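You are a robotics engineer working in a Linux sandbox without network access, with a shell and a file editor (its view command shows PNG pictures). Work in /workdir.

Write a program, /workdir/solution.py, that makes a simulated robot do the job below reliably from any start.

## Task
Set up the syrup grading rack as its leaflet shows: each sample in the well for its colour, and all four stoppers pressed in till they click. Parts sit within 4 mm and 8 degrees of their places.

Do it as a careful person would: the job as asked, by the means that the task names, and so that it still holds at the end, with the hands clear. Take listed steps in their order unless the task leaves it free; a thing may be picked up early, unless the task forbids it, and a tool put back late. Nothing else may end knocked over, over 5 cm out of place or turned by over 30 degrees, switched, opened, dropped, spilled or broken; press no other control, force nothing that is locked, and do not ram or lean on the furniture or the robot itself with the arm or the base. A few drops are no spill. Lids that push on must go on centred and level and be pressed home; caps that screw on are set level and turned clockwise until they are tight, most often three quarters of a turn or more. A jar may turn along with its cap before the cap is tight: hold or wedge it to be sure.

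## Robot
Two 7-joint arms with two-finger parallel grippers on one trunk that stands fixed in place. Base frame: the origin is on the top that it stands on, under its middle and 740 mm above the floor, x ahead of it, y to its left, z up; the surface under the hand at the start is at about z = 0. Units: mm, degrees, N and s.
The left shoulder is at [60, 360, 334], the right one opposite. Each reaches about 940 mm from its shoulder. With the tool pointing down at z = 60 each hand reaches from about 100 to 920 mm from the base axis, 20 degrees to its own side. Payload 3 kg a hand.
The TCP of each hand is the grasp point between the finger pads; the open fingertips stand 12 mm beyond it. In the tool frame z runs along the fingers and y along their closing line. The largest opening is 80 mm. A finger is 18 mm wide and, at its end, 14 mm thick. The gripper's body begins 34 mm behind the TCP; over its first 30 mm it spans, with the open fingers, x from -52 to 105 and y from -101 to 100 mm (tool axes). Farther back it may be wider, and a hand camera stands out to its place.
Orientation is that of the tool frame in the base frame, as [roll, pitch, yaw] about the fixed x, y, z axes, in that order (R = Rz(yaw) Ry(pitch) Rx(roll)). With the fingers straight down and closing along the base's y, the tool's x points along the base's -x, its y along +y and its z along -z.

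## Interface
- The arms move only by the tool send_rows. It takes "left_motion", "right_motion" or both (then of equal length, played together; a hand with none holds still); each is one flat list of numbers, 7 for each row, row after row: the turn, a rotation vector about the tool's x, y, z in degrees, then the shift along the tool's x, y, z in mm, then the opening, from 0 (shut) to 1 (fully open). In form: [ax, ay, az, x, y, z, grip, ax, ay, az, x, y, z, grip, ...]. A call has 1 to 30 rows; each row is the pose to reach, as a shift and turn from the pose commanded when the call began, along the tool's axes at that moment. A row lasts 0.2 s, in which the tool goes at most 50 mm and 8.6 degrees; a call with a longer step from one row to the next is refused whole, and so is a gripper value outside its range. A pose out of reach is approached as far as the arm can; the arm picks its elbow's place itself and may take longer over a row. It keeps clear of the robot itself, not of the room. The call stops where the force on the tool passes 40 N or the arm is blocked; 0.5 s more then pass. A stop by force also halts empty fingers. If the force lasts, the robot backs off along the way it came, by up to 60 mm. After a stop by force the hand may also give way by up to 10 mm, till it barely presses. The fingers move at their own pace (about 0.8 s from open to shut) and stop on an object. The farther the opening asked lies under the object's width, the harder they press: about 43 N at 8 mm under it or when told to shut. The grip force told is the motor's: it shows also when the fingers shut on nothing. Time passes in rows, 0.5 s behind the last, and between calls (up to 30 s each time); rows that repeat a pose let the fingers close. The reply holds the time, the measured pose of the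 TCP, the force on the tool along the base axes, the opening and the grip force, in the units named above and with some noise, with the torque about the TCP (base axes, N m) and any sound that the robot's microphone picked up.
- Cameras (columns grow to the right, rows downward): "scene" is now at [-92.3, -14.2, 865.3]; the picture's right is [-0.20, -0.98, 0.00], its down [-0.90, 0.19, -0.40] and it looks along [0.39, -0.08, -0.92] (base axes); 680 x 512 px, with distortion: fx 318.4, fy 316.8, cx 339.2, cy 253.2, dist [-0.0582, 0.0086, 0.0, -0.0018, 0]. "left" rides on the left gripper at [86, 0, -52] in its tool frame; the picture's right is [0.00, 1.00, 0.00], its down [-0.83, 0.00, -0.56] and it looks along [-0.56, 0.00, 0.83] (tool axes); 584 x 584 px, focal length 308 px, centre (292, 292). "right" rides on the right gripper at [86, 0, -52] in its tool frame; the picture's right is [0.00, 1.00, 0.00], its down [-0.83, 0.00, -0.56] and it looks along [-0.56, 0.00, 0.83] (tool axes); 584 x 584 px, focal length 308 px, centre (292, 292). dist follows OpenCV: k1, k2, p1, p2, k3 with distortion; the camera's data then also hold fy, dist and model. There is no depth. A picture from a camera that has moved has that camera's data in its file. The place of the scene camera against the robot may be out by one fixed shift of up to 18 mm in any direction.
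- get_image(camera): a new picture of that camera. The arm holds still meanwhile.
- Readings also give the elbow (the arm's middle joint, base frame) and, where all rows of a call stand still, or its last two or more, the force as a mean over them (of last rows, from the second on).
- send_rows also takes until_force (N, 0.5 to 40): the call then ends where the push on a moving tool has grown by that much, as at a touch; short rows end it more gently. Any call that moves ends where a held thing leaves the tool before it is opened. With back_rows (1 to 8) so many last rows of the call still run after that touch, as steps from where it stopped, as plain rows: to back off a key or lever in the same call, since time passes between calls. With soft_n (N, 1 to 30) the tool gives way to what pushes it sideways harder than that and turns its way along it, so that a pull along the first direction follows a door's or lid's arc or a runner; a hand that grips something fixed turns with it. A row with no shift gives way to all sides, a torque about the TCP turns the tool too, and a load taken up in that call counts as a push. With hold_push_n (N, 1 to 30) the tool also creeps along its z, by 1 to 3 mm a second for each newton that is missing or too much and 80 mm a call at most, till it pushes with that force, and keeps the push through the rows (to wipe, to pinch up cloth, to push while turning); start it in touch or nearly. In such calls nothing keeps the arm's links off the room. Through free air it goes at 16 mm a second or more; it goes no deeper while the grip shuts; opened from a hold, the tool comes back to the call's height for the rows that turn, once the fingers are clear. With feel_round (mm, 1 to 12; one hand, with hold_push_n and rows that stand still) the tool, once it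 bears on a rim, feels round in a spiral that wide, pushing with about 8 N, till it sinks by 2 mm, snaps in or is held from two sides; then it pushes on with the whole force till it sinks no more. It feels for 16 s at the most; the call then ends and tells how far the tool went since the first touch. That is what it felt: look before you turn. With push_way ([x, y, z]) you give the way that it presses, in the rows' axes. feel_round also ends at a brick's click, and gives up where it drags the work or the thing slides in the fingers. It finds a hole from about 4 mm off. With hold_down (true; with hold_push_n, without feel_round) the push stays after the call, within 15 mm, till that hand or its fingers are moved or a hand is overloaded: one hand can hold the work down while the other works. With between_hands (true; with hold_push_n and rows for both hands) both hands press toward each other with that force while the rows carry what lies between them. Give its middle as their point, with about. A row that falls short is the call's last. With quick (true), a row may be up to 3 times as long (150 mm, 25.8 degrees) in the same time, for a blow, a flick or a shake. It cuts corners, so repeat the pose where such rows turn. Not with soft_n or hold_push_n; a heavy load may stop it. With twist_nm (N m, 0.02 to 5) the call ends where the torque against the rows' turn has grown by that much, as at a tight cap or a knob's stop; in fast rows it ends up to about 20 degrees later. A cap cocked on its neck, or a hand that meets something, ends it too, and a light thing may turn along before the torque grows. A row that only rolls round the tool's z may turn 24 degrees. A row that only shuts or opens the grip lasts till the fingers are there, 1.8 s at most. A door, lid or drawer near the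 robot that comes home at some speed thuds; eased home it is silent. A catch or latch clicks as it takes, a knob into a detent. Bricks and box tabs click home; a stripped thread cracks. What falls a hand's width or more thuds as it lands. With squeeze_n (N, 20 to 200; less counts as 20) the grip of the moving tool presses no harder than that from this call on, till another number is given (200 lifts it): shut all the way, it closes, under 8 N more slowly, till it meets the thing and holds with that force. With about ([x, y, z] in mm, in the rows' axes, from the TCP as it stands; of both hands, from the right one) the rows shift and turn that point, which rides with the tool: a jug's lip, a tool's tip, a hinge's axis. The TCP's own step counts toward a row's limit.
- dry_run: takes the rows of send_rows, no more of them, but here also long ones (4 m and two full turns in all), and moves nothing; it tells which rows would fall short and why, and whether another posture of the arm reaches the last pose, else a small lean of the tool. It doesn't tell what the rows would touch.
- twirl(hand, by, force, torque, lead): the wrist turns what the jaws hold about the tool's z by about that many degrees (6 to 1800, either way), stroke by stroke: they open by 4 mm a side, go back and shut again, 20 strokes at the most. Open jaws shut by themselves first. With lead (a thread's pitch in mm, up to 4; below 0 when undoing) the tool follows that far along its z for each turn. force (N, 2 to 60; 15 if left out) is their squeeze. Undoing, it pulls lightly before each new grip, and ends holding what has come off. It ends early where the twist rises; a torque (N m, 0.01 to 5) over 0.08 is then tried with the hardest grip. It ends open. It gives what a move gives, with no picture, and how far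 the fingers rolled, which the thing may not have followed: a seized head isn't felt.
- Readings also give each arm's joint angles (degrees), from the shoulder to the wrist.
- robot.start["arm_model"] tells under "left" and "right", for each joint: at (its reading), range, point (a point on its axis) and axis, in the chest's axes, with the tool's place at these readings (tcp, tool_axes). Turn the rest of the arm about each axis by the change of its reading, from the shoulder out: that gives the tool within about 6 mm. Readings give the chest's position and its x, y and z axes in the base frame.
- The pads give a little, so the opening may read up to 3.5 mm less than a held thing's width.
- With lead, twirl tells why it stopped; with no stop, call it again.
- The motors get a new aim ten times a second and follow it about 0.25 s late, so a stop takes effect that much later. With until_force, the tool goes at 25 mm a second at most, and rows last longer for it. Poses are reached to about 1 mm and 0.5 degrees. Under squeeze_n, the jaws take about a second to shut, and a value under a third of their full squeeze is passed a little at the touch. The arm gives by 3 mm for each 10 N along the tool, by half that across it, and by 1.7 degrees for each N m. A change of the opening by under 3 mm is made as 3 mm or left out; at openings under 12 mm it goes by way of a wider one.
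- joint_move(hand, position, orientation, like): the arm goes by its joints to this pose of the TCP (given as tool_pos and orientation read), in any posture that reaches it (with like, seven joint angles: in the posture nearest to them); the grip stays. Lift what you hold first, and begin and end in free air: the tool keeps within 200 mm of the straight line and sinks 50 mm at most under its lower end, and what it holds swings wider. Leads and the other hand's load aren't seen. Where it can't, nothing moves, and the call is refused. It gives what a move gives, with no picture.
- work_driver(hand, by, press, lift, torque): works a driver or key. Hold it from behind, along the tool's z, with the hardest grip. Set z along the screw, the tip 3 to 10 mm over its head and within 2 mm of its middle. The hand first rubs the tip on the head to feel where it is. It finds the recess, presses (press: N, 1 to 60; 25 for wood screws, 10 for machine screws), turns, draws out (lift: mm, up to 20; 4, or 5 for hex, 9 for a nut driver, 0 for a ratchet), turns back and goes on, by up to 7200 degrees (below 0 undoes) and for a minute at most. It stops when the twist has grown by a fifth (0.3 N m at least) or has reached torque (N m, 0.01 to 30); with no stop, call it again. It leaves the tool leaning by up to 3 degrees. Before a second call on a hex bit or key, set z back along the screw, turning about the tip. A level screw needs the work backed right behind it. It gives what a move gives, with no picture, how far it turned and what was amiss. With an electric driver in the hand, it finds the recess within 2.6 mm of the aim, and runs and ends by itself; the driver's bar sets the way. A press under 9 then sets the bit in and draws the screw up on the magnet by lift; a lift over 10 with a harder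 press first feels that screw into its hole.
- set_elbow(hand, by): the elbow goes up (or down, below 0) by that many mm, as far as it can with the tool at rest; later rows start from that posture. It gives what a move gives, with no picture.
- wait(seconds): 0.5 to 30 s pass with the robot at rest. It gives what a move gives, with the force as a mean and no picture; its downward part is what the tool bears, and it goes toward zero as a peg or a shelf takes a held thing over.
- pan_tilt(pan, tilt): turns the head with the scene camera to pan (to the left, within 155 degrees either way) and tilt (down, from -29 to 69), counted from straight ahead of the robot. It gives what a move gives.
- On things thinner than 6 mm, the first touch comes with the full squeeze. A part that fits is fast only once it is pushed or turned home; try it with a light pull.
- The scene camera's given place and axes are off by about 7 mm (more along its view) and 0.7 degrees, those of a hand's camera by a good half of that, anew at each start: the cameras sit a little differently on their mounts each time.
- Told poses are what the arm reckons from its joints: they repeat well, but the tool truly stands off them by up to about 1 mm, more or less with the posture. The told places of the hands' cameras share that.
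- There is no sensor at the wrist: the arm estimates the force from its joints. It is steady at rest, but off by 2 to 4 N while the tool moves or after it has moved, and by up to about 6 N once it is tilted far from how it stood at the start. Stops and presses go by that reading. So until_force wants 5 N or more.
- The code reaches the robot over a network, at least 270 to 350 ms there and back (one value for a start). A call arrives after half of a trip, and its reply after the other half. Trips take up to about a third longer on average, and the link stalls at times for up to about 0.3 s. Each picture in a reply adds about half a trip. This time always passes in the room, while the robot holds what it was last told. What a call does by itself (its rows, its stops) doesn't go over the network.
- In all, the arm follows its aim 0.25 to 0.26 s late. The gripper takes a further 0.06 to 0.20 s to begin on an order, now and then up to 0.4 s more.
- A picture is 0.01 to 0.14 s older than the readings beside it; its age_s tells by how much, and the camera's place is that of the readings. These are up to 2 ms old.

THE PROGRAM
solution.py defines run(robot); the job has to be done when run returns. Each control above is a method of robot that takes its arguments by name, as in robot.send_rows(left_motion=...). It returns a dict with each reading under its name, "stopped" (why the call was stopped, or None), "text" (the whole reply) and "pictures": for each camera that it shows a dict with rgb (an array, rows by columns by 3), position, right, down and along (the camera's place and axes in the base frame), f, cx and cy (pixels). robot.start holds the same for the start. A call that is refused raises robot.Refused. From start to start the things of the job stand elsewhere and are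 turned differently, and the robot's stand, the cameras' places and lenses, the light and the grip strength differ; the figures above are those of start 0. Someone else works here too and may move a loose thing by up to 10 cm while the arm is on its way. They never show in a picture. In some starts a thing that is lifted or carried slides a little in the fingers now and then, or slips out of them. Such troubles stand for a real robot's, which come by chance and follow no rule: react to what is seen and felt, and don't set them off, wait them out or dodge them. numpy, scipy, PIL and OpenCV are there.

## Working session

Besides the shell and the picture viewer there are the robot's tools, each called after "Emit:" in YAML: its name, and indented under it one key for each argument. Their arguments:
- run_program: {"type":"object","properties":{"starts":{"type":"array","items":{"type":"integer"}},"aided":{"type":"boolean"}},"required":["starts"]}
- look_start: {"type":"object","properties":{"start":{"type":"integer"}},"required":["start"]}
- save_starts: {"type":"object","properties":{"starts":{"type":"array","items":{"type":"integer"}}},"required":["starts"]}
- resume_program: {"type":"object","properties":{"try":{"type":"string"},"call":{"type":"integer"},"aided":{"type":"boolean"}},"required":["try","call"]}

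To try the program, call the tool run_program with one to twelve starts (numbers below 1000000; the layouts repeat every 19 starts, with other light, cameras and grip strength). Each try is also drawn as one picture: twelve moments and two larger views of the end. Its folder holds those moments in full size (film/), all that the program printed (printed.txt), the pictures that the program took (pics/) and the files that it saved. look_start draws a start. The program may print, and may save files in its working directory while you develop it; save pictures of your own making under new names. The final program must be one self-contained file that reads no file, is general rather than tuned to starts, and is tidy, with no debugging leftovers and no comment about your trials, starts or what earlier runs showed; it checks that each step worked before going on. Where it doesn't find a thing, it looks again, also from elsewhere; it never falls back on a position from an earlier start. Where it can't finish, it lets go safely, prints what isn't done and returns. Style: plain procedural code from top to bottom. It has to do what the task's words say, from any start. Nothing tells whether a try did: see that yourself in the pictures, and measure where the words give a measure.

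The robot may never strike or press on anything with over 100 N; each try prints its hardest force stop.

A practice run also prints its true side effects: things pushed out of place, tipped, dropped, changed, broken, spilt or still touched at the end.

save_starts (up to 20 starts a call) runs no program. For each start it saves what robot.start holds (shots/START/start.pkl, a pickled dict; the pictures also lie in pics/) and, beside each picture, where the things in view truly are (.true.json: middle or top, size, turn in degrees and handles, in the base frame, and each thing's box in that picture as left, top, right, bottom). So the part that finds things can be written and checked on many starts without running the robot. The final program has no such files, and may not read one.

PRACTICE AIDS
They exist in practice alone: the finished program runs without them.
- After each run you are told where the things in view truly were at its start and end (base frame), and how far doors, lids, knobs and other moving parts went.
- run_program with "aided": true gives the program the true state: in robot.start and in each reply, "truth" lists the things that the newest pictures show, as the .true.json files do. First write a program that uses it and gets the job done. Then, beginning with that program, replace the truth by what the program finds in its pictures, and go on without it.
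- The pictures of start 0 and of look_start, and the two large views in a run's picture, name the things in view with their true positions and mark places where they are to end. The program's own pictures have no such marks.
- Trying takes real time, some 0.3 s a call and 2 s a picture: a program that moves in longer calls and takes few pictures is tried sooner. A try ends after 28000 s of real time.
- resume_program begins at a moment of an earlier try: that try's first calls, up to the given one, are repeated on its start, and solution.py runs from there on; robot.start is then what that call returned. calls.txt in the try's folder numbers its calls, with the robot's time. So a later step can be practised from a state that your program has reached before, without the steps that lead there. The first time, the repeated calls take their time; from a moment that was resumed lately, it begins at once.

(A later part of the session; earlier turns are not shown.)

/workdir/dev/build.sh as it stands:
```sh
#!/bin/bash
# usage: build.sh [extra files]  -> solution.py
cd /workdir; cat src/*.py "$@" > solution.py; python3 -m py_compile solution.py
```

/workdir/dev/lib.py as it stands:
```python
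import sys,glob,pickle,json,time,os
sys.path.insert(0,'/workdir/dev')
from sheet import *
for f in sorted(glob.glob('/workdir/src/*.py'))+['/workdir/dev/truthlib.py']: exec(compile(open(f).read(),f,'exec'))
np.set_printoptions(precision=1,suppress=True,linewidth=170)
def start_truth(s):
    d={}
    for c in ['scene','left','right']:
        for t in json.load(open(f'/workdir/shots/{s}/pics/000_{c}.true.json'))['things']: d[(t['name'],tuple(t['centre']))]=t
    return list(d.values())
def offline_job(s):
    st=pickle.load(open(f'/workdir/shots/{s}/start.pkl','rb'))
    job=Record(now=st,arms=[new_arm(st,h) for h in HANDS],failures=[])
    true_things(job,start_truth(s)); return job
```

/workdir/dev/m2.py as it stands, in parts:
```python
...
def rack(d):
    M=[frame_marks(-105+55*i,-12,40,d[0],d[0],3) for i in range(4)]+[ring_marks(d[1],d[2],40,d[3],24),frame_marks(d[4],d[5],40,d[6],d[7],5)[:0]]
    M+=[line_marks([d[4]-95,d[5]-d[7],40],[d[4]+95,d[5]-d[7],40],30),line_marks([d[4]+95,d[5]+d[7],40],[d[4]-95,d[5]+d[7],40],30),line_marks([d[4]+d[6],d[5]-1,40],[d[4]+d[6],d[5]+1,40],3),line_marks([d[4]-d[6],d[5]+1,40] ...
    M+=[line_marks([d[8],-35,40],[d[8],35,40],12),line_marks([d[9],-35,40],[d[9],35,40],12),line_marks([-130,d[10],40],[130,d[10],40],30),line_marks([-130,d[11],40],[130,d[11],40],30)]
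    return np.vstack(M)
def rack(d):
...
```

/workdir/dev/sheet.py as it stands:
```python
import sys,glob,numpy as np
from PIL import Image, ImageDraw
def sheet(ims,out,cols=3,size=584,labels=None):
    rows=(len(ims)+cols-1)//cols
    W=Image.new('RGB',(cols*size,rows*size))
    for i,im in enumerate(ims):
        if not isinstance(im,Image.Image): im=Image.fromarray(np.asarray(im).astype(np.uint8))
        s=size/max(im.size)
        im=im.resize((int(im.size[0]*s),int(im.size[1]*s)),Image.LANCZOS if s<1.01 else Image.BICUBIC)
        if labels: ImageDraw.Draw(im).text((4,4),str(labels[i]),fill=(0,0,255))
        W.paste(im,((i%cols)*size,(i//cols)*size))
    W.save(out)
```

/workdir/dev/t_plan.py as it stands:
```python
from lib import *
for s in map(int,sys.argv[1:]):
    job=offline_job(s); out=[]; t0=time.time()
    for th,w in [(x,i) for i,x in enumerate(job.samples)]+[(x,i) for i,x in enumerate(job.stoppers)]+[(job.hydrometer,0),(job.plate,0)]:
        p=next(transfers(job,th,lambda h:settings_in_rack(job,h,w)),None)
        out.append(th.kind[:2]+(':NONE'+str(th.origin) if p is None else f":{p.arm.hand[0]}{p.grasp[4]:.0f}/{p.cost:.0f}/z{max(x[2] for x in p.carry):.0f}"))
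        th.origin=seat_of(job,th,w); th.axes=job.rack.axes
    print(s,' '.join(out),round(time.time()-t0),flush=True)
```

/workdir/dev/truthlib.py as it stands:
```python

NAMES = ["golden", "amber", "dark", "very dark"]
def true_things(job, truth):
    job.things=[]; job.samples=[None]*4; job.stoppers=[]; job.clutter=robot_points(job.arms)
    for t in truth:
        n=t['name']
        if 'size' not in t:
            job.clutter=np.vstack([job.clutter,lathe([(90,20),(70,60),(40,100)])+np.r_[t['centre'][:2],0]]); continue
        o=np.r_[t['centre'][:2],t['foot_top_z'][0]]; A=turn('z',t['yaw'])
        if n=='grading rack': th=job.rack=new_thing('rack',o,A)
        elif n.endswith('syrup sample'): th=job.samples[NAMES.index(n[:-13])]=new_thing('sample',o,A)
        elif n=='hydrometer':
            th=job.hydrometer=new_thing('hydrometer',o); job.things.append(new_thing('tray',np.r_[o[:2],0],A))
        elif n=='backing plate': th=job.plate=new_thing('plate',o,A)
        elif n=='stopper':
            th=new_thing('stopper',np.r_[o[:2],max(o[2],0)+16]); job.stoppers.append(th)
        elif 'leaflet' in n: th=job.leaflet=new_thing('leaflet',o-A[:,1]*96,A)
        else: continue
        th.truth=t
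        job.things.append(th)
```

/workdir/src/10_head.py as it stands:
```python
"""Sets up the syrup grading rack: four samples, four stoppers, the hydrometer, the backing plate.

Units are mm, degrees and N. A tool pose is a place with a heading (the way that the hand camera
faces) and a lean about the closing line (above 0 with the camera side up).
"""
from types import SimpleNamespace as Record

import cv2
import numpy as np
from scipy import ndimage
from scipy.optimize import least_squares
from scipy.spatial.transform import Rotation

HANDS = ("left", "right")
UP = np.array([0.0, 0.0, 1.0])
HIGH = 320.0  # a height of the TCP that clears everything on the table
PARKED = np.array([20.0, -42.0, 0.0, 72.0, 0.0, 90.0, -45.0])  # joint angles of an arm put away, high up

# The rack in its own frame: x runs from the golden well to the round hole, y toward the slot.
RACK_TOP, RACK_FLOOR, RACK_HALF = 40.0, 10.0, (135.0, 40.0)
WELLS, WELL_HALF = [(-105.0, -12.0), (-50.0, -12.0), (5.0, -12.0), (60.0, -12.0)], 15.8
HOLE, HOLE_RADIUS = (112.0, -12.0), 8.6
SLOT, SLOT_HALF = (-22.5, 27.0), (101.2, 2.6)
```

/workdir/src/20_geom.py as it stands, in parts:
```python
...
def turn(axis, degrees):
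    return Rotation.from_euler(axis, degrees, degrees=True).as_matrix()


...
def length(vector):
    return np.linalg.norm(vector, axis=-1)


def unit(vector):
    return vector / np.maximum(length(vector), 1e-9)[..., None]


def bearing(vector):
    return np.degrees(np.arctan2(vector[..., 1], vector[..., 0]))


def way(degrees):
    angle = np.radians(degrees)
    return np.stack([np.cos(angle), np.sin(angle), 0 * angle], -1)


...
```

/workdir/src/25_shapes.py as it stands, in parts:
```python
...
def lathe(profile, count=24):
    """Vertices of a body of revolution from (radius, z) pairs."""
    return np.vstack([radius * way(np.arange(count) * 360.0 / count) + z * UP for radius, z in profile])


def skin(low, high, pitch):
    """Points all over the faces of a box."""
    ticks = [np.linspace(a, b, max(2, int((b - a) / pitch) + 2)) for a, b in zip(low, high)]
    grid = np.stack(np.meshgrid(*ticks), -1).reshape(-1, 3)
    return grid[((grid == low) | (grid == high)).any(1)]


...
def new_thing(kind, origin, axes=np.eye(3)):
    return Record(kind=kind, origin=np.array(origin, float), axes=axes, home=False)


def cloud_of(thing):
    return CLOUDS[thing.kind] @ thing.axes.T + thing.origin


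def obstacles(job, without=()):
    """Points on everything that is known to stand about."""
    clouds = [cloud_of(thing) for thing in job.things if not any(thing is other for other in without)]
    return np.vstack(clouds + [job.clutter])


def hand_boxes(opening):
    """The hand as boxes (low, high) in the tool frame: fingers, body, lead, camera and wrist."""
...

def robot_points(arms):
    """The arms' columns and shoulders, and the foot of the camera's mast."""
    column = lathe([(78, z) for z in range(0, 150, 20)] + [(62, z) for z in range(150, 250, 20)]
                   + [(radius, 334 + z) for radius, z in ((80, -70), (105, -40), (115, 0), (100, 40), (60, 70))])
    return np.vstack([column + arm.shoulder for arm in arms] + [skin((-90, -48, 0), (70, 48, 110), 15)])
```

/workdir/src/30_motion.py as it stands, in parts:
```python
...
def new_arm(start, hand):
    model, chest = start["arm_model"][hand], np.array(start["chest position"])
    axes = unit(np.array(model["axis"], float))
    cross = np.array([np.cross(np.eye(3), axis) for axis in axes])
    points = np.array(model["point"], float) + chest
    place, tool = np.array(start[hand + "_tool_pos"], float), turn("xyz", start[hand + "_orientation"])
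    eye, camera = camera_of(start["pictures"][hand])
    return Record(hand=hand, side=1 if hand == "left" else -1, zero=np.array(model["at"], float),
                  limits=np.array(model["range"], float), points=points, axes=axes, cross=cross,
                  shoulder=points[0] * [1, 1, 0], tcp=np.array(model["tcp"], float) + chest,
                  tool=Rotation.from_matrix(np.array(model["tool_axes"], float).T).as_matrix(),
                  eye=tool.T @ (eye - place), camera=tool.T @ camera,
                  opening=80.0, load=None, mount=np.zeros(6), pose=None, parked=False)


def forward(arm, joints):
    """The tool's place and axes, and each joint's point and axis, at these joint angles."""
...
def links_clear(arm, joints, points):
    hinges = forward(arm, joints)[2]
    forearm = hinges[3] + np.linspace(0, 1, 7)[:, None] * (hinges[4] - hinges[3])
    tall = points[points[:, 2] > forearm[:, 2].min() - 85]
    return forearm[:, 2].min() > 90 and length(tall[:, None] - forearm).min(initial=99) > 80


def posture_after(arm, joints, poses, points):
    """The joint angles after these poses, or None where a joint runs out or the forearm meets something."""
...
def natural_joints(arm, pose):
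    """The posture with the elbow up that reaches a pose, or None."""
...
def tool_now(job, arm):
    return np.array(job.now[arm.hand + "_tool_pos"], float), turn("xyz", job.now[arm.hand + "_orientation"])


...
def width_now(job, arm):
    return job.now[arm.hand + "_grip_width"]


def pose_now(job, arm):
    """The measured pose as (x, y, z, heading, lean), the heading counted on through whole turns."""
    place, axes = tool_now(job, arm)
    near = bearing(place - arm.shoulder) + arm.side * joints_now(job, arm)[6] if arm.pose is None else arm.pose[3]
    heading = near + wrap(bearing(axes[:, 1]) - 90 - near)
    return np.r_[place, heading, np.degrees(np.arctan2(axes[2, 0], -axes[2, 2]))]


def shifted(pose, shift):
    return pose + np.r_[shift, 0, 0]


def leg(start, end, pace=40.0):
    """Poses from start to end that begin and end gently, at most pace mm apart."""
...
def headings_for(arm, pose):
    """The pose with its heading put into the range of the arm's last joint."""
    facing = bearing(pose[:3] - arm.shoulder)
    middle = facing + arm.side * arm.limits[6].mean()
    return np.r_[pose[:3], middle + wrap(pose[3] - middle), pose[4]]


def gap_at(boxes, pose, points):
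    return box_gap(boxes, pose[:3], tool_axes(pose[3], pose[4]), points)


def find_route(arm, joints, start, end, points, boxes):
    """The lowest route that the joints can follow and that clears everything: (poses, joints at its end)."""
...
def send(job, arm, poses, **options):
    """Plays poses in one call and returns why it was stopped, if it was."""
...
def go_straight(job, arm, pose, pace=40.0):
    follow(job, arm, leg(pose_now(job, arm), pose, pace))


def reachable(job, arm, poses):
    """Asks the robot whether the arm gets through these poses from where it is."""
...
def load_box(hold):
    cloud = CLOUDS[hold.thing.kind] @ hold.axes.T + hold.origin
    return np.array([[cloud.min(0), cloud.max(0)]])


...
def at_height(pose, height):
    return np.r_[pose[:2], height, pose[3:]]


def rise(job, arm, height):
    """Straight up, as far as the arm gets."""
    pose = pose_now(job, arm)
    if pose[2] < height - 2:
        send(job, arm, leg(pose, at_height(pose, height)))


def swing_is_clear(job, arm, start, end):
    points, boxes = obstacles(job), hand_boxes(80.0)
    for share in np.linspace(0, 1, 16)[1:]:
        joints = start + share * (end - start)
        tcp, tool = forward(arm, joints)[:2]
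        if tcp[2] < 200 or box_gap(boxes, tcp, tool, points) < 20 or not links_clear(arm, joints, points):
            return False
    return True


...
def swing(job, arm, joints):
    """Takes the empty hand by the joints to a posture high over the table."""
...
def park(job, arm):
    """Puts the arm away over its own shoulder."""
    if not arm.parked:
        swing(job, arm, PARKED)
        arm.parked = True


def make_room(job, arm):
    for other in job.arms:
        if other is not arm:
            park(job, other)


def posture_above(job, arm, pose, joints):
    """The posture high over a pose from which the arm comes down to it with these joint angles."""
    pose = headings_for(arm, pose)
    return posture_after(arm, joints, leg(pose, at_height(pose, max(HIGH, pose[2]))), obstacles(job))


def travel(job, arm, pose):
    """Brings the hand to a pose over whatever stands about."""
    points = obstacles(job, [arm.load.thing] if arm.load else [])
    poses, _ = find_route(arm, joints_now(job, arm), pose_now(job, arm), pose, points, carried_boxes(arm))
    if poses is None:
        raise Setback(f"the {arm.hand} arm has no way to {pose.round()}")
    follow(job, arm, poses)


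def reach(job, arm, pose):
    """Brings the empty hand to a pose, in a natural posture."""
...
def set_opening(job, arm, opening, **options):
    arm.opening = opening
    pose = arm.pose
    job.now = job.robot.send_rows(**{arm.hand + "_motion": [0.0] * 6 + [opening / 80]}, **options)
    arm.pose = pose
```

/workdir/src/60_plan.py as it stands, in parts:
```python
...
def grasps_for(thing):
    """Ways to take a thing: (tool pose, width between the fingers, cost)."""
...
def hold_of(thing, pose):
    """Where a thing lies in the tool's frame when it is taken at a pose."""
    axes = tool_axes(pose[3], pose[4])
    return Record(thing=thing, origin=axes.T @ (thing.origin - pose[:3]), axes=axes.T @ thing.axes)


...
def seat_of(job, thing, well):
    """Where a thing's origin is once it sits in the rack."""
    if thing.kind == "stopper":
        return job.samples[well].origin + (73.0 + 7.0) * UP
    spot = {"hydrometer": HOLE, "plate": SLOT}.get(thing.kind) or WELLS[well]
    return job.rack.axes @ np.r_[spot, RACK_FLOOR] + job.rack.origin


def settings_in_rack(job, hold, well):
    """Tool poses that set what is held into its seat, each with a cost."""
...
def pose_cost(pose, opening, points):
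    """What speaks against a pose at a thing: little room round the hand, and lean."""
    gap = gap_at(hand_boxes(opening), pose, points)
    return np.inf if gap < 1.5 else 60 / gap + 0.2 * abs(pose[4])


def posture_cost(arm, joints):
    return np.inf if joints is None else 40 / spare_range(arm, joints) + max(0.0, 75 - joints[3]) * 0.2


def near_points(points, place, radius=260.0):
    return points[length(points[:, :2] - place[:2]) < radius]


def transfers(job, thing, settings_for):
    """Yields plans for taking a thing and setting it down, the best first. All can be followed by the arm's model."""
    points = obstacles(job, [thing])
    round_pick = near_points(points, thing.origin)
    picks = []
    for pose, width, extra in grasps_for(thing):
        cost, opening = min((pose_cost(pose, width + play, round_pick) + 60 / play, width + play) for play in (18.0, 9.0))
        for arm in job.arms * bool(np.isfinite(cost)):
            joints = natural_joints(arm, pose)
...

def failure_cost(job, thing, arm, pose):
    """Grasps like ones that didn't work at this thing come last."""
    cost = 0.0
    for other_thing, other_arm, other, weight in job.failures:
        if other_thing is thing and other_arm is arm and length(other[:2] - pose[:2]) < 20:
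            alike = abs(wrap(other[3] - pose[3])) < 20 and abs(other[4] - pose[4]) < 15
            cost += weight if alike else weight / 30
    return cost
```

View /workdir/pics/a.png

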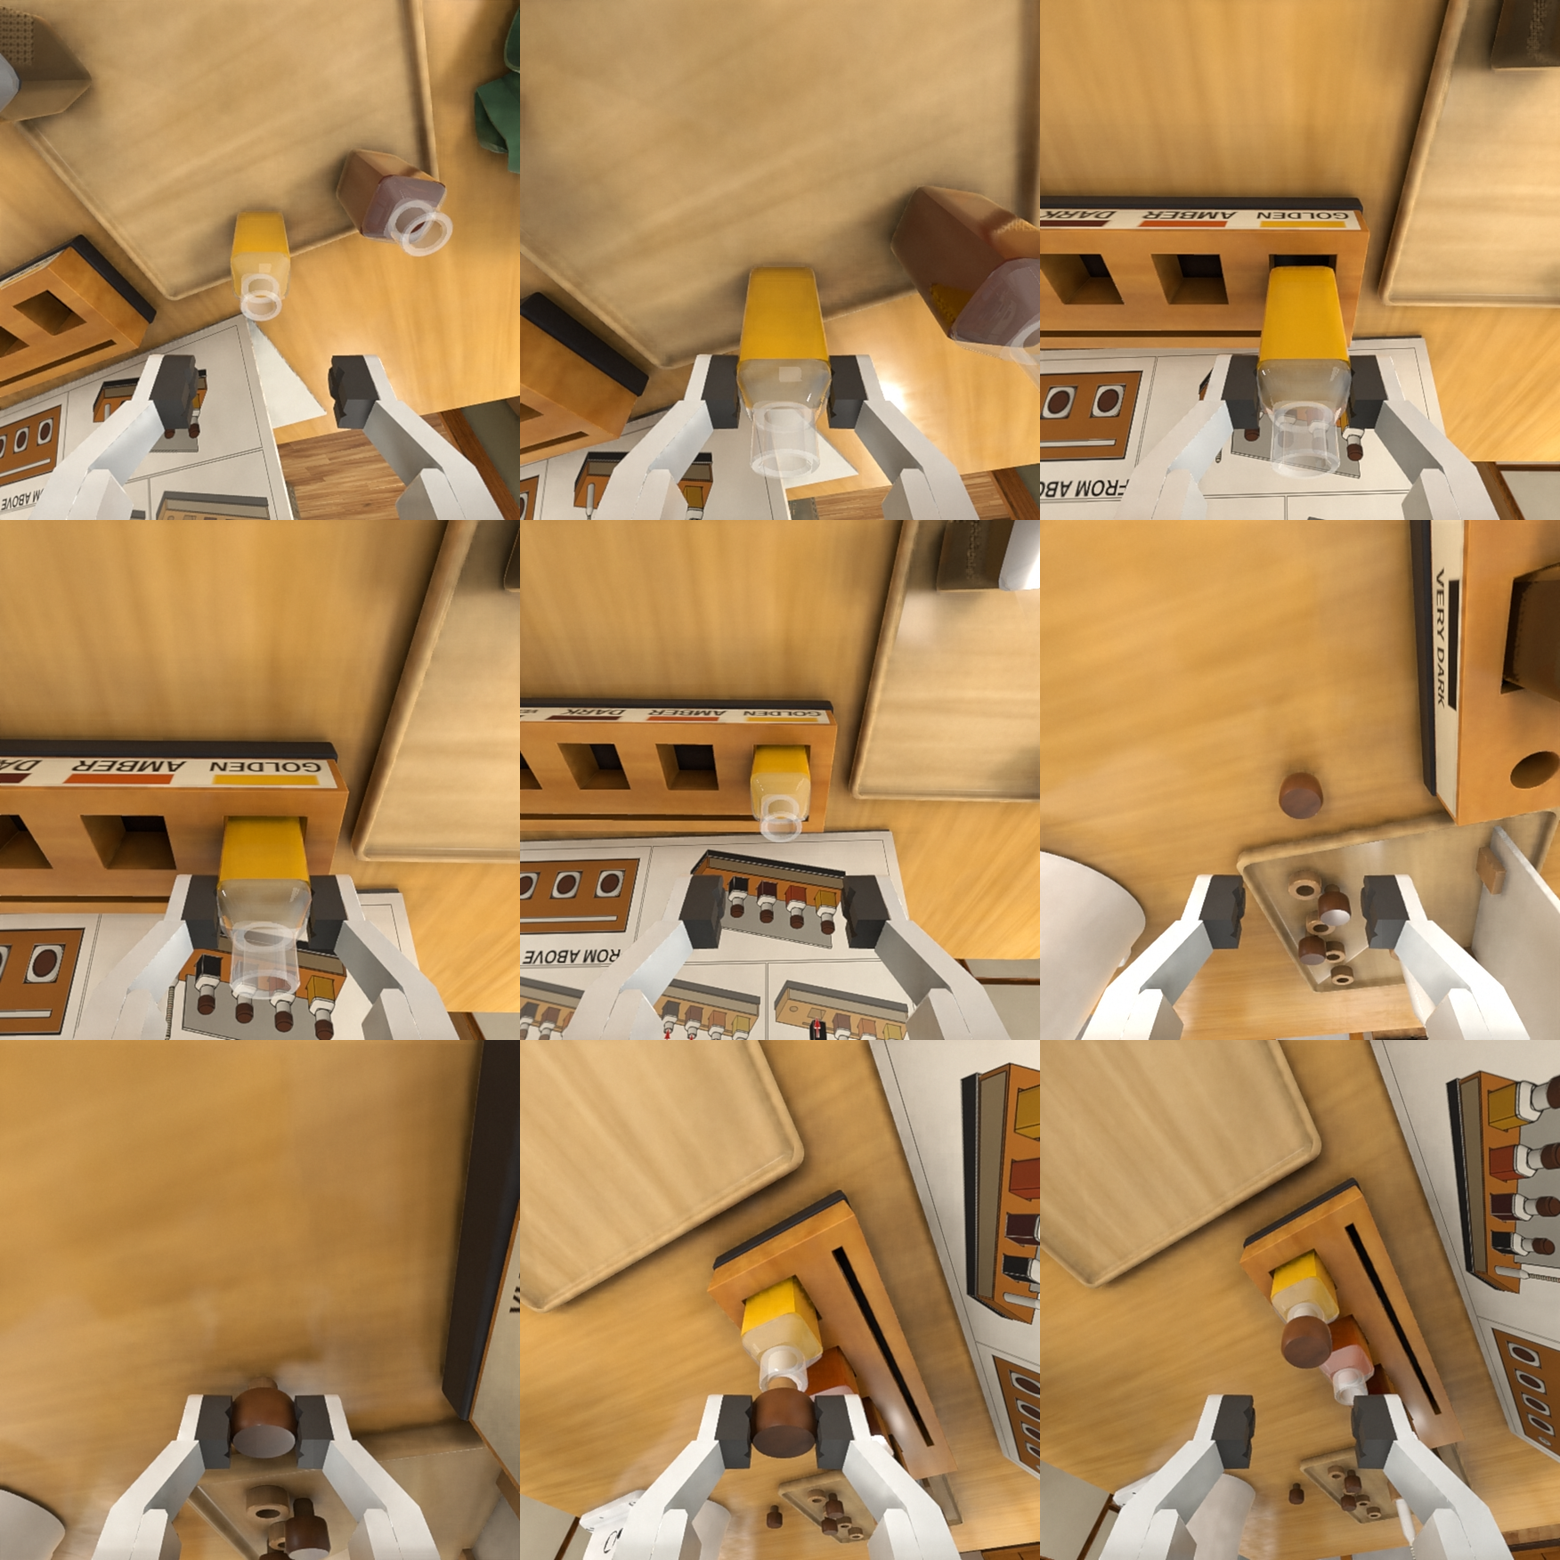

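```bash
cd /workdir; sed -i 's/RACK_TOP, RACK_FLOOR, RACK_HALF = 40.0, 10.0/RACK_TOP, RACK_FLOOR, RACK_HALF = 40.0, 16.0/' src/10_head.py; cd dev; cat > t.py <<'E'
from lib import *
job=offline_job(18)
th=new_thing('stopper',[258,-443,22]); job.stoppers=[th]; job.things=[t for t in job.things if t.kind!='stopper']+[th]
for i,x in enumerate(job.samples): x.origin=seat_of(job,x,i); x.axes=job.rack.axes
points=obstacles(job,[th])
print(job.arms[0].limits)
for pose,width,extra in grasps_for(th):
    if extra: continue
    g=gap_at(hand_boxes(width+9),pose,points)
    if g<1.5: continue
    for arm in job.arms:
        j=natural_joints(arm,pose)
        if j is not None:
            ab=posture_above(job,arm,pose,j)
            print(arm.hand,pose[2:],round(g,1),j,ab is not None, links_clear(arm,j,points))
E
OMP_NUM_THREADS=1 python3 t.py
```

```text
[[-164.  164.]
 [ -99.   99.]
 [-164.  164.]
 [   6.  174.]
 [-164.  164.]
 [ -33.  179.]
 [-209.  119.]]
right [ 31.   0. -20.] 2.9 [ -30.8    8.1    8.7  169.3  158.2   17.1 -180.4] False True
right [ 30.2  15.  -12. ] 2.5 [ -23.6   10.9    7.8  165.6  144.8    8.2 -175.8] False True
right [ 31.  15. -20.] 3.3 [ -47.6    9.    24.3  169.   145.4   15.5 -184.3] False True
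right [ 31.  30. -20.] 4.0 [ -43.8    8.4   22.4  169.8  128.8   16.  -180.5] False True
right [ 30.2  45.  -12. ] 2.7 [ -40.1   11.2   25.5  167.3  121.4    6.6 -181.5] False True
right [ 31.  45. -20.] 2.6 [ -40.3    7.8   19.9  170.8  112.6   16.8 -178.1] False True
right [ 30.2  60.  -12. ] 4.2 [ -36.7   10.    23.8  169.5  106.     7.8 -179.3] False True
left [31.7 90.  33. ] 2.5 [  69.3   66.5    9.8   71.1    6.9   11.4 -205.7] False True
left [ 30.2 105.   12. ] 3.1 [  76.3   74.    -0.1   47.    -0.2   47.  -178.7] False True
left [ 31.2 105.   22. ] 2.6 [  76.4   67.5   -0.4   63.3   -0.4   27.2 -178.3] False True
right [ 31.2 105.   22. ] 2.6 [  -0.7    7.9  -21.9  170.7 -128.    18.4    0.6] False True
left [ 30.2 120.   12. ] 3.2 [  77.6   74.7   -1.9   45.6   -2.3   48.2 -161.3] False True
left [ 31.2 120.   22. ] 2.7 [  79.7   68.    -4.8   62.1   -5.1   29.2 -157.3] False True
right [ 31.2 120.   22. ] 2.7 [   4.5    8.5  -25.5  170.  -144.8   17.9    4.4] False True
left [ 30.2 135.   12. ] 3.2 [  78.6   76.8   -3.3   41.4   -4.2   51.9 -144.5] False True
left [ 31.2 135.   22. ] 2.7 [  82.2   69.6   -8.    58.5   -9.1   34.4 -137.7] False True
left [ 31.2 150.   22. ] 2.6 [  83.5   72.6   -9.6   51.6  -11.8   42.7 -120.5] False False
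right [ 31.2 210.   22. ] 4.1 [-44.7   7.9  21.7 170.7 127.3  18.5  -0.5] False True
right [ 30.2 225.   12. ] 2.7 [-40.1  11.2  25.5 167.3 121.3   6.6  -1.4] False True
right [ 30.2 240.   12. ] 4.2 [-36.7  10.   23.8 169.5 106.    7.8   0.8] False True
right [ 31.7 240.   44. ] 4.8 [-51.9  11.7   7.4 169.3  75.9  42.3  -0.7] False True
right [ 31.7 255.   33. ] 5.1 [-42.8   8.3   9.2 170.4  68.5  32.2   3.3] False True
right [ 31.7 255.   44. ] 4.5 [-48.7  12.6   5.8 166.7  60.6  43.3   1.9] False True
left [ 30.2 285.  -12. ] 3.1 [76.3 74.  -0.1 46.9 -0.2 47.   1.3] False True
left [ 31. 285. -20.] 2.7 [76.4 68.3 -0.3 60.9 -0.3 30.8  1.6] False True
left [ 30.2 300.  -12. ] 3.2 [77.6 74.7 -1.9 45.6 -2.3 48.3 18.6] False True
left [ 31. 300. -20.] 2.9 [79.2 68.8 -4.1 59.7 -4.5 32.6 21.7] False True
left [ 31.6 300.  -28. ] 2.5 [81.7 66.7 -7.7 67.5 -6.8 19.6 26.2] False True
left [ 30.2 315.  -12. ] 3.2 [78.6 76.8 -3.3 41.3 -4.2 51.9 35.5] False True
left [ 31. 315. -20.] 2.8 [81.4 70.4 -6.9 56.1 -8.  37.4 40.7] False True
left [ 31. 330. -20.] 2.7 [ 82.6  73.5  -8.4  49.2 -10.5  45.2  57.7] False False
```

```bash
cd /workdir; python3 - <<'E'
s=open('src/25_shapes.py').read()
s=s[:s.index("def robot_points")]+'''def robot_points(arms):
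    """The arms' columns and the foot of the camera's mast."""
    column = lathe([(78, z) for z in range(0, 150, 20)] + [(62, z) for z in range(150, 280, 20)])
    return np.vstack([column + arm.shoulder for arm in arms] + [skin((-90, -48, 0), (70, 48, 110), 15)])


def parked_points(arm):
    """The shoulder and the upper arm of a parked arm."""
    _, _, hinges, axes = forward(arm, PARKED)
    ball = lathe([(62 * np.cos(angle), 62 * np.sin(angle)) for angle in np.linspace(-1.3, 1.3, 7)], 14)
    middles = [hinges[1] + along * axes[1] for along in (-68, -34, 0, 34, 68)]
    middles += [hinges[1] + share * (hinges[3] - hinges[1]) for share in (0.2, 0.4, 0.6)]
    return np.vstack([ball + middle for middle in middles])
'''
s=s.replace('''def obstacles(job, without=()):
    """Points on everything that is known to stand about."""
    clouds = [cloud_of(thing) for thing in job.things if not any(thing is other for other in without)]
    return np.vstack(clouds + [job.clutter])
''','''def obstacles(job, arm, without=None):
    """Points on everything that is known to stand in an arm's way."""
    load = arm.load and arm.load.thing
    clouds = [cloud_of(thing) for thing in job.things if thing is not without and thing is not load]
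    return np.vstack(clouds + [job.clutter] + [other.at_rest for other in job.arms if other is not arm])
''')
open('src/25_shapes.py','w').write(s)
s=open('src/30_motion.py').read()
s=s.replace('''    return Record(hand=hand, side''','''    arm = Record(hand=hand, side''').replace('''mount=np.zeros(6), pose=None, parked=False)
''','''mount=np.zeros(6), pose=None, parked=False)
    arm.at_rest = parked_points(arm)
    return arm
''')
s=s.replace("obstacles(job, [arm.load.thing] if arm.load else [])","obstacles(job, arm)").replace("obstacles(job)","obstacles(job, arm)")
s=s.replace("min(initial=99) > 80","min(initial=99) > 70")
s=s.replace('''    return posture_after(arm, joints, leg(pose, at_height(pose, max(HIGH, pose[2]))), obstacles(job, arm))
''','''    points, boxes = obstacles(job, arm), hand_boxes(30.0)
    for height in (HIGH, HIGH - 50, HIGH - 100):
        poses = leg(pose, at_height(pose, max(height, pose[2])))
        above = posture_after(arm, joints, poses, points)
        if above is not None and gap_at(boxes, poses[-1], points) > 25:
            return above
    return None
''')
open('src/30_motion.py','w').write(s)
s=open('src/60_plan.py').read()
old=s[s.index("def transfers"):s.index("def failure_cost")]
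new='''def picks_for(job, arm, thing):
    """The ways for an arm to take a thing, the best first."""
    points, picks = near_points(obstacles(job, arm, thing), thing.origin), []
    for pose, width, extra in grasps_for(thing):
        cost, opening = min((pose_cost(pose, width + play, points) + 60 / play, width + play) for play in (18.0, 9.0))
        joints = natural_joints(arm, pose) if np.isfinite(cost) else None
        cost += extra + posture_cost(arm, joints) + failure_cost(job, thing, arm, pose)
        if np.isfinite(cost):
            picks.append(Record(arm=arm, grasp=headings_for(arm, pose), width=width, opening=opening, joints=joints,
                                hold=hold_of(thing, pose), cost=cost))
    return sorted(picks, key=lambda pick: pick.cost)


def ranked_settings(arm, pick, settings, points, known):
    """The poses to set a thing down that have room and lie in reach, with their costs, the best first."""
    ranked = []
    for pose, extra in settings:
        key = (arm.hand, pick.width, *pose.round())
        if key not in known:
            known[key] = pose_cost(pose, pick.width + 9, near_points(points, pose))
            if np.isfinite(known[key]):
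                known[key] += posture_cost(arm, natural_joints(arm, pose))
        pose = headings_for(arm, pose)
        ranked.append((extra + known[key] + 0.02 * abs(pose[3] - pick.grasp[3]), pose))
    return sorted((entry for entry in ranked if np.isfinite(entry[0])), key=lambda entry: entry[0])


def best_transfer(job, thing, settings_for):
    """The best plan for taking a thing and setting it down that the arm's model can follow, or None."""
    plans, known = [], {}
    points = {arm.hand: obstacles(job, arm, thing) for arm in job.arms}
    for arm in job.arms:
        for pick in picks_for(job, arm, thing)[:50]:
            for cost, pose in ranked_settings(arm, pick, settings_for(pick.hold), points[arm.hand], known)[:3]:
                plans.append(Record(**{**vars(pick), "cost": pick.cost + cost}, setting=pose))
    for plan in sorted(plans, key=lambda plan: plan.cost):
        plan.above = posture_above(job, plan.arm, plan.grasp, plan.joints)
        if plan.above is not None:
            boxes = np.concatenate([hand_boxes(30.0), load_box(plan.hold)])
            plan.carry, _ = find_route(plan.arm, plan.joints, plan.grasp, plan.setting, points[plan.arm.hand], boxes)
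            if plan.carry is not None:
                return plan
    return None


'''
s=s.replace(old,new)
open('src/60_plan.py','w').write(s)
E
cd dev; sed -i 's/p=next(transfers(job,th,lambda h:settings_in_rack(job,h,w)),None)/p=best_transfer(job,th,lambda h:settings_in_rack(job,h,w))/' t_plan.py
export OMP_NUM_THREADS=1; (python3 t_plan.py 0 2 4 6 8 10 12 14 16 18 > /tmp/a.txt &) ; python3 t_plan.py 1 3 5 7 9 11 13 15 17; sleep 20; cat /tmp/a.txt
```

```text
1 sa:r0/20/z162 sa:l-20/30/z174 sa:r12/29/z170 sa:r0/14/z162 st:r22/33/z145 st:l12/34/z190 st:l0/22/z138 st:l12/28/z142 hy:r0/12/z270 pl:r0/15/z191 22
3 sa:r0/12/z162 sa:r-12/34/z178 sa:r0/17/z162 sa:l12/24/z170 st:l0/30/z140 st:l0/23/z138 st:l12/29/z142 st:l0/19/z138 hy:l0/10/z225 pl:l0/15/z191 23
5 sa:r0/15/z162 sa:r0/14/z162 sa:r0/15/z162 sa:r0/14/z162 st:l0/28/z140 st:l0/21/z138 st:l-12/24/z142 st:l12/28/z142 hy:l0/11/z225 pl:l0/15/z191 19
7 sa:l0/16/z162 sa:r-12/22/z170 sa:l0/16/z162 sa:l0/14/z162 st:l-20/34/z144 st:l-36/63/z333 st:r44/42/z146 st:r-28/41/z190 hy:r12/19/z230 pl:r0/21/z236 17
9 sa:r0/15/z162 sa:r0/17/z162 sa:r0/18/z162 sa:r0/13/z162 st:r0/20/z138 st:l0/21/z138 st:l12/30/z142 st:l0/19/z138 hy:l0/9/z225 pl:l0/14/z191 17
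11 sa:r0/18/z112 sa:r-12/28/z178 sa:l12/23/z170 sa:r0/15/z162 st:r22/30/z145 st:l0/22/z138 st:l12/29/z142 st:l-12/22/z142 hy:l0/10/z225 pl:l0/15/z191 18
13 sa:r0/22/z162 sa:r12/28/z170 sa:r-12/24/z170 sa:r0/13/z162 st:r0/21/z138 st:l-12/27/z142 st:l12/30/z142 st:l0/22/z138 hy:l0/10/z225 pl:r0/16/z236 18
15 sa:r0/13/z162 sa:r-12/19/z170 sa:r0/15/z162 sa:r0/14/z162 st:l0/18/z138 st:l-12/25/z142 st:l0/31/z140 hy:l0/11/z225 pl:r-12/25/z233 15
17 sa:r-12/20/z170 sa:r0/21/z162 sa:l12/24/z170 sa:r-12/21/z170 st:r0/18/z138 st:l0/20/z138 st:l-12/23/z142 st:l0/31/z140 hy:l0/9/z225 pl:l0/14/z286 19
0 sa:r0/14/z162 sa:r-12/19/z170 sa:r0/15/z162 sa:r0/15/z162 st:l0/19/z138 st:l0/19/z138 st:l-20/41/z147 hy:l0/13/z225 pl:r0/17/z191 17
2 sa:r0/21/z162 sa:r-12/25/z170 sa:l0/21/z162 sa:r0/17/z162 st:r12/29/z142 st:l12/32/z142 st:l-12/25/z142 st:l-12/24/z142 hy:l0/14/z225 pl:r0/16/z191 22
4 sa:r0/13/z112 sa:r0/21/z170 sa:l22/29/z175 sa:r0/13/z162 st:r0/19/z138 st:l0/24/z138 st:l0/31/z138 st:l0/19/z138 hy:l0/9/z225 pl:l0/14/z191 20
6 sa:r0/22/z170 sa:r-12/37/z178 sa:l12/26/z170 sa:r0/16/z162 st:l-12/33/z142 st:l0/22/z138 st:r12/34/z145 st:l12/29/z142 hy:r0/14/z225 pl:r0/16/z191 20
8 sa:r0/21/z162 sa:r0/16/z162 sa:r0/13/z162 sa:r0/15/z162 st:r0/22/z138 st:l12/35/z145 st:l0/19/z138 st:l0/27/z138 hy:l0/9/z225 pl:l0/14/z286 18
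10 sa:l12/23/z170 sa:r0/23/z162 sa:r0/16/z162 sa:r0/19/z162 st:r22/31/z145 st:r0/29/z138 st:l0/31/z140 st:l-12/23/z142 hy:l0/10/z225 pl:r0/16/z191 20
12 sa:l0/17/z162 sa:r0/16/z162 sa:l0/16/z162 sa:l0/14/z162 st:l-12/31/z142 st:NONE[ 247. -443.   22.] st:r-36/50/z194 hy:r22/24/z233 pl:r12/29/z233 16
14 sa:r0/18/z170 sa:r0/14/z162 sa:r0/14/z162 sa:r0/14/z162 st:l-12/24/z142 st:l0/20/z138 st:l0/24/z138 st:l0/18/z138 hy:l0/10/z225 pl:l0/15/z191 20
16 sa:l0/19/z120 sa:r0/15/z162 sa:l0/14/z162 sa:l0/15/z162 st:NONE[ 471. -341.   16.] st:l-12/31/z142 hy:l22/22/z233 pl:r0/20/z191 14
18 sa:r0/18/z162 sa:r0/14/z162 sa:l0/14/z162 sa:l0/14/z162 st:l0/20/z138 st:l-12/32/z142 hy:r-20/21/z233 pl:r0/18/z191 14
```

```bash
cd /workdir; cat > dev/x_manip2.py <<'E'

import pickle, time
LOG=[]
def snap(job,arm,tag):
    cam='scene' if arm is None else arm.hand
    r=job.robot.get_image(camera=cam)
    LOG.append(dict(tag=tag,cam=cam,pic=r['pictures'][cam],truth=r['truth'],now={k:v for k,v in job.now.items() if k not in('pictures','truth','text')}))
    for t in r['truth']:
        for k in [k for k,o in enumerate(job.truth) if o['name']==t['name'] and (t['name']!='stopper' or length(np.subtract(o['centre'],t['centre']))<10)][::-1]: job.truth.pop(k)
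        job.truth.append(t)
    return r['truth']
OUT=[]
def say(job,arm,tag,goal=None):
    n=job.now; t=n['text']; extra=[l for l in t.split('\n') if not l.startswith(('left_','right_','time','chest','head')) and 'allow a turn' not in l]
    p=pose_now(job,arm)
    OUT.append(f"  {tag} d{None if goal is None else (p-goal).round(1)} F{n[arm.hand+'_ft_force']} w{n[arm.hand+'_grip_width']} "+' '.join(extra).replace('the force on the tool changed by as much as was asked; the commanded pose now lies on the row\'s line, as far along as the tool got','F')[:200])
def now_of(truth,th):
    c=[t for t in truth if t['name']==th.truth['name']]
    return min(c,key=lambda t:length(np.subtract(t['centre'],th.truth['centre']))) if c else None
def run(robot):
    np.set_printoptions(precision=1, suppress=True, linewidth=150)
    rng=np.random.default_rng(int(robot.start['left_tool_pos'][0]*10))
    job = Record(robot=robot, now=robot.start, arms=[new_arm(robot.start, h) for h in HANDS], failures=[], truth=list(robot.start['truth']))
    true_things(job,job.truth)
    try:
        for a in job.arms: park(job,a)
        snap(job,None,'scene')
        for a in job.arms:
            for y in (350,130):
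                try: reach(job,a,np.array([343,a.side*y,322,0,20.])); snap(job,a,'survey')
                except Setback as e: print('survey',e)
            out=job.rack.origin-a.shoulder; p=a.shoulder+unit(out)*max(length(out),380)
            for dh in (-80,0,80):
                try: reach(job,a,np.r_[p[:2],190,bearing(out)+dh,0]); snap(job,a,'calib')
                except Setback as e: print('calib',e)
        true_things(job,job.truth)
        todo=[(x,i) for i,x in enumerate(job.samples)]+[(x,i) for i,x in enumerate(job.stoppers[:4])]+[(job.hydrometer,0),(job.plate,0)]
        for th,w in todo:
          for attempt in range(4):
            try:
                if th.truth['tilt']>10 and th.kind!='stopper': break
                p=best_transfer(job,th,lambda h:settings_in_rack(job,h,w))
                if p is None: print('NONE',th.kind,th.origin); break
                arm=p.arm
                OUT.append(f"{th.kind} {w} {arm.hand} {p.grasp} {p.setting} {job.now['time']}")
                make_room(job,arm); arm.opening=p.opening
                swing(job,arm,p.above)
                if not reachable(job,arm,leg(pose_now(job,arm),p.grasp)[::3]+[p.grasp]+p.carry):
                    print('dry no',th.kind,arm.hand,p.grasp); job.failures.append((th,arm,p.grasp,100.)); continue
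                hover=shifted(p.grasp,(60 if th.kind!='stopper' else 50)*UP)
                side=[70*way(hover[3]+90)+60*UP,70*way(hover[3]-90)+60*UP]
                for sh in side*(th.kind=='plate')+[80*way(hover[3])+40*UP]*(p.grasp[4]<25)+side+[-60*way(hover[3])+60*UP,90*UP]:
                    A=shifted(hover,sh)
                    if gap_at(hand_boxes(p.opening),A,obstacles(job,arm))>12 and natural_joints(arm,A) is not None:
                        try: travel(job,arm,A); snap(job,arm,('A',th.kind,th.truth)); break
                        except Setback as e: print('A',e)
                travel(job,arm,hover); t=now_of(snap(job,arm,('B',th.kind,th.truth)),th)
                if t is None or length(np.subtract(t['centre'],th.truth['centre']))>2.5:
                    print('MOVED',th.truth,t)
                    if t is None: break
                    th.truth=t; th.origin=np.r_[t['centre'][:2],t['foot_top_z'][0]+16*(th.kind=='stopper')]; th.axes=turn('z',t['yaw']); continue
                if t['tilt']>10: print('toppled',t['centre'],t['tilt']); break
                go_straight(job,arm,shifted(p.grasp,20*UP))
                send(job,arm,leg(pose_now(job,arm),p.grasp,5.),until_force=10); 
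                if job.now['stopped']: say(job,arm,'down',p.grasp)
                set_opening(job,arm,0.); say(job,arm,'shut',p.grasp); t=now_of(snap(job,arm,('held',th.kind,th.truth)),th)
                if abs(width_now(job,arm)-p.width)>4:
                    print('EMPTY',th.truth,t); set_opening(job,arm,p.opening); rise(job,arm,200)
                    if t is None: break
                    th.truth=t; th.origin=np.r_[t['centre'][:2],t['foot_top_z'][0]+16*(th.kind=='stopper')]; th.axes=turn('z',t['yaw']); continue
                arm.load=p.hold
                depth=9.5 if th.kind=='stopper' else 24
                off=rng.normal(0,1.1,3)*[1,1,0]*(0.6 if th.kind=='plate' else 1)
                aim=shifted(p.setting,off)
                over=shifted(aim,(depth+8)*UP)
                send(job,arm,leg(pose_now(job,arm),shifted(p.grasp,35*UP),8.)); say(job,arm,'lift')
                try: travel(job,arm,over)
                except Setback as e: print('CARRY',th.kind,e); say(job,arm,'carry')
                T=snap(job,arm,('over',th.kind,th.truth)); pl,ax=tool_now(job,arm)
                c=[t for t in T if t['name']==th.truth['name']]
                t=min(c,key=lambda t:length(t['centre']-pl)) if c else None
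                exp=pl+ax@(p.hold.origin+p.hold.axes@UP*{'sample':36.5,'stopper':-4.5,'hydrometer':65.5,'plate':45}[th.kind])
                OUT.append(f"  over off{off} inhand {None if t is None else (t['centre']-exp,t['tilt'])}")
                if abs(width_now(job,arm)-p.width)>4:
                    print('LOST',th.kind,t); arm.load=None; set_opening(job,arm,60.); park(job,arm); snap(job,None,'lost'); break
                if t is not None and (length(t['centre']-exp)>3 or t['tilt']>2): print('SLID',th.kind,t['centre']-exp,t['tilt'])
                send(job,arm,leg(pose_now(job,arm),shifted(aim,-4*UP),4.),until_force=7); say(job,arm,'in',p.setting)
                if pose_now(job,arm)[2]>p.setting[2]+depth/2:
                    snap(job,arm,('rim',th.kind,th.truth))
                    job.now=robot.send_rows(**{arm.hand+'_motion':[0.]*7*3},hold_push_n=10,feel_round=4,push_way=(tool_now(job,arm)[1].T@-UP).tolist()); say(job,arm,'feel',p.setting)
                    q=pose_now(job,arm); print('feel',th.kind,off,(q-p.setting)[:3])
                    if q[2]>p.setting[2]+2 and q[2]<p.setting[2]+depth-3:
                        send(job,arm,leg(q,at_height(q,p.setting[2]-4),4.),until_force=9); say(job,arm,'in2',p.setting)
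                if th.kind=='stopper':
                    q=pose_now(job,arm)
                    send(job,arm,leg(q,at_height(q,p.setting[2]-11),2.),until_force=30); say(job,arm,'press',p.setting)
                    if 'snap' not in job.now['text']: print('no snap')
                snap(job,arm,('set',th.kind,th.truth))
                set_opening(job,arm,p.width+12); arm.load=None
                th.origin=seat_of(job,th,w); th.axes=job.rack.axes
                rise(job,arm,pose_now(job,arm)[2]+60); snap(job,arm,('after',th.kind,th.truth))
                break
            except Setback as e: print('setback',th.kind,e)
        for a in job.arms:
            try: reach(job,a,np.array([343,a.side*130,322,0,20.])); snap(job,a,'end')
            except Setback as e: print('survey',e)
        park(job,a); snap(job,None,'end')
    finally:
        pickle.dump((robot.start,LOG),open('log.pkl','wb')); open('out.txt','w').write('\n'.join(OUT))
E
dev/build.sh dev/truthlib.py dev/x_manip2.py
```

```text
(no output)
```

Emit:
run_program:
  starts: [0,1,7]
  aided: true

```text
start 0: the program crashed; ended at 69 s after 33 calls; force stops 0; side effects: none; picture: runs/010_start0/film.png
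truly, at the start (base frame, mm): grading rack middle [356.0, -76.0, 20.0], turned -85.0 degrees; golden syrup sample middle [389.0, 161.0, 43.0], turned -129.0 degrees; amber syrup sample middle [117.0, 190.0, 37.0], turned -129.0 degrees; dark syrup sample middle [342.0, 262.0, 43.0], turned -13.0 degrees; very dark syrup sample middle [283.0, 163.0, 43.0], turned -95.0 degrees; hydrometer middle [349.0, -365.0, 72.0], turned -93.0 degrees; backing plate middle [414.0, -369.0, 51.0], turned -93.0 degrees; stopper middle [231.0, -210.0, 12.0], turned -139.0 degrees; stopper middle [199.0, -292.0, 12.0], turned 153.0 degrees; stopper middle [296.0, -416.0, 18.0], turned 41.0 degrees; syrup grading leaflet middle [590.0, -174.0, 133.0], turned -89.0 degrees; stopper tray middle [346.0, -365.0, 15.0], turned -93.0 degrees; sample tray middle [331.0, 187.0, 6.0], turned -86.0 degrees
truly, at the end (base frame, mm): grading rack middle [356.0, -76.0, 20.0], turned -85.0 degrees; golden syrup sample middle [389.0, 161.0, 43.0], turned -129.0 degrees; amber syrup sample middle [117.0, 190.0, 37.0], turned -129.0 degrees; dark syrup sample middle [342.0, 262.0, 43.0], turned -13.0 degrees; very dark syrup sample middle [283.0, 163.0, 43.0], turned -95.0 degrees; hydrometer middle [349.0, -365.0, 72.0], turned -93.0 degrees; backing plate middle [414.0, -369.0, 51.0], turned -93.0 degrees; stopper middle [231.0, -210.0, 12.0], turned -139.0 degrees; stopper middle [199.0, -292.0, 12.0], turned 153.0 degrees; stopper middle [174.0, -360.0, 12.0], turned 87.0 degrees; stopper middle [296.0, -416.0, 18.0], turned 41.0 degrees; sample tray middle [331.0, 187.0, 6.0], turned -86.0 degrees; green t-shirt middle [409.0, 412.0, 32.0], its own corners (two of the hem, then the upper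 outer ends) [[405.0, 491.0, 1.0], [413.0, 419.0, 1.0], [311.0, 363.0, 1.0], [486.0, 467.0, 1.0]], the middle of its top edge [387.0, 328.0, 5.0], 21% lying open
Traceback (most recent call last):
  File "solution.py", line 721, in run
    for sh in side*(th.kind=='plate')+[80*way(hover[3])+40*UP]*(p.grasp[4]<25)+side+[-60*way(hover[3])+60*UP,90*UP]:
                                      ~~~~~~~~~~~~~~~~~~~~~~~~^^~~~~~~~~~~~~~~
TypeError: can't multiply sequence by non-int of type 'numpy.bool'

start 1: the program crashed; ended at 76 s after 36 calls; force stops 0; side effects: none; picture: runs/010_start1/film.png
truly, at the start (base frame, mm): grading rack middle [317.0, 126.0, 20.0], turned 136.0 degrees; golden syrup sample middle [361.0, 356.0, 43.0], turned -88.0 degrees; amber syrup sample middle [306.0, 477.0, 43.0], turned 2.0 degrees; dark syrup sample middle [313.0, 424.0, 43.0], turned 73.0 degrees; very dark syrup sample middle [288.0, 354.0, 43.0], turned -92.0 degrees; hydrometer middle [338.0, -135.0, 72.0], turned -87.0 degrees; backing plate middle [403.0, -132.0, 51.0], turned -87.0 degrees; stopper middle [339.0, -32.0, 18.0], turned 118.0 degrees; stopper middle [291.0, -156.0, 18.0], turned -154.0 degrees; stopper middle [132.0, -199.0, 12.0], turned -11.0 degrees; stopper middle [170.0, -130.0, 12.0], turned 126.0 degrees; syrup grading leaflet middle [583.0, 123.0, 133.0], turned -91.0 degrees; sample tray middle [332.0, 400.0, 6.0], turned -89.0 degrees; green t-shirt middle [410.0, 612.0, 32.0], its own corners (two of the hem, then the upper outer ends) [[405.0, 691.0, 1.0], [413.0, 619.0, 1.0], [311.0, 563.0, 1.0], [486.0, 666.0, 1.0]], the middle of its top edge [387.0, 528.0, 5.0], 21% lying open; stopper tray middle [335.0, -136.0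, 15.0], turned -87.0 degrees
truly, at the end (base frame, mm): grading rack middle [317.0, 126.0, 20.0], turned 136.0 degrees; golden syrup sample middle [361.0, 356.0, 43.0], turned -88.0 degrees; amber syrup sample middle [306.0, 477.0, 43.0], turned 2.0 degrees; dark syrup sample middle [313.0, 424.0, 43.0], turned 73.0 degrees; very dark syrup sample middle [288.0, 354.0, 43.0], turned -92.0 degrees; backing plate middle [403.0, -132.0, 51.0], turned -87.0 degrees; stopper middle [339.0, -32.0, 18.0], turned 118.0 degrees; stopper middle [132.0, -199.0, 12.0], turned -11.0 degrees; stopper middle [170.0, -130.0, 12.0], turned 126.0 degrees; sample tray middle [332.0, 400.0, 6.0], turned -89.0 degrees; green t-shirt middle [410.0, 612.0, 32.0], its own corners (two of the hem, then the upper outer ends) [[405.0, 691.0, 1.0], [413.0, 619.0, 1.0], [311.0, 563.0, 1.0], [486.0, 666.0, 1.0]], the middle of its top edge [387.0, 528.0, 5.0], 21% lying open; syrup grading leaflet middle [583.0, 123.0, 133.0], turned -91.0 degrees
Traceback (most recent call last):
  File "solution.py", line 721, in run
    for sh in side*(th.kind=='plate')+[80*way(hover[3])+40*UP]*(p.grasp[4]<25)+side+[-60*way(hover[3])+60*UP,90*UP]:
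                                      ~~~~~~~~~~~~~~~~~~~~~~~~^^~~~~~~~~~~~~~~
TypeError: can't multiply sequence by non-int of type 'numpy.bool'

start 7: the program crashed; ended at 73 s after 34 calls; force stops 0; side effects: none; picture: runs/010_start7/film.png
truly, at the start (base frame, mm): grading rack middle [309.0, -125.0, 20.0], turned -15.0 degrees; golden syrup sample middle [289.0, 42.0, 43.0], turned 128.0 degrees; amber syrup sample middle [186.0, 111.0, 37.0], turned 3.0 degrees; dark syrup sample middle [396.0, 152.0, 43.0], turned 93.0 degrees; very dark syrup sample middle [372.0, 95.0, 43.0], turned -112.0 degrees; hydrometer middle [335.0, -469.0, 72.0], turned -89.0 degrees; backing plate middle [398.0, -468.0, 51.0], turned -89.0 degrees; stopper middle [333.0, -412.0, 18.0], turned -75.0 degrees; stopper middle [299.0, -467.0, 18.0], turned 29.0 degrees; stopper middle [163.0, -480.0, 12.0], turned 125.0 degrees; stopper middle [244.0, -513.0, 18.0], turned -24.0 degrees; syrup grading leaflet middle [592.0, -212.0, 133.0], turned -88.0 degrees; sample tray middle [355.0, 86.0, 6.0], turned -89.0 degrees
truly, at the end (base frame, mm): grading rack middle [309.0, -125.0, 20.0], turned -15.0 degrees; golden syrup sample middle [289.0, 42.0, 43.0], turned 128.0 degrees; amber syrup sample middle [186.0, 111.0, 37.0], turned 3.0 degrees; dark syrup sample middle [396.0, 152.0, 43.0], turned 93.0 degrees; very dark syrup sample middle [372.0, 95.0, 43.0], turned -112.0 degrees; hydrometer middle [335.0, -469.0, 72.0], turned -89.0 degrees; backing plate middle [398.0, -468.0, 51.0], turned -89.0 degrees; stopper middle [333.0, -412.0, 18.0], turned -75.0 degrees; stopper middle [299.0, -467.0, 18.0], turned 29.0 degrees; stopper middle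 [244.0, -513.0, 18.0], turned -24.0 degrees; sample tray middle [355.0, 86.0, 6.0], turned -89.0 degrees; green t-shirt middle [409.0, 312.0, 32.0], its own corners (two of the hem, then the upper outer ends) [[405.0, 391.0, 1.0], [413.0, 319.0, 1.0], [311.0, 263.0, 1.0], [486.0, 367.0, 1.0]], the middle of its top edge [387.0, 228.0, 5.0], 21% lying open
Traceback (most recent call last):
  File "solution.py", line 721, in run
    for sh in side*(th.kind=='plate')+[80*way(hover[3])+40*UP]*(p.grasp[4]<25)+side+[-60*way(hover[3])+60*UP,90*UP]:
                                      ~~~~~~~~~~~~~~~~~~~~~~~~^^~~~~~~~~~~~~~~
TypeError: can't multiply sequence by non-int of type 'numpy.bool'
```

```bash
cd /workdir; sed -i 's/\*(p.grasp\[4\]<25)/*int(p.grasp[4]<25)/' dev/x_manip2.py; dev/build.sh dev/truthlib.py dev/x_manip2.py; python3 -m pyflakes solution.py 2>/dev/null | head
```

```text
(no output)
```

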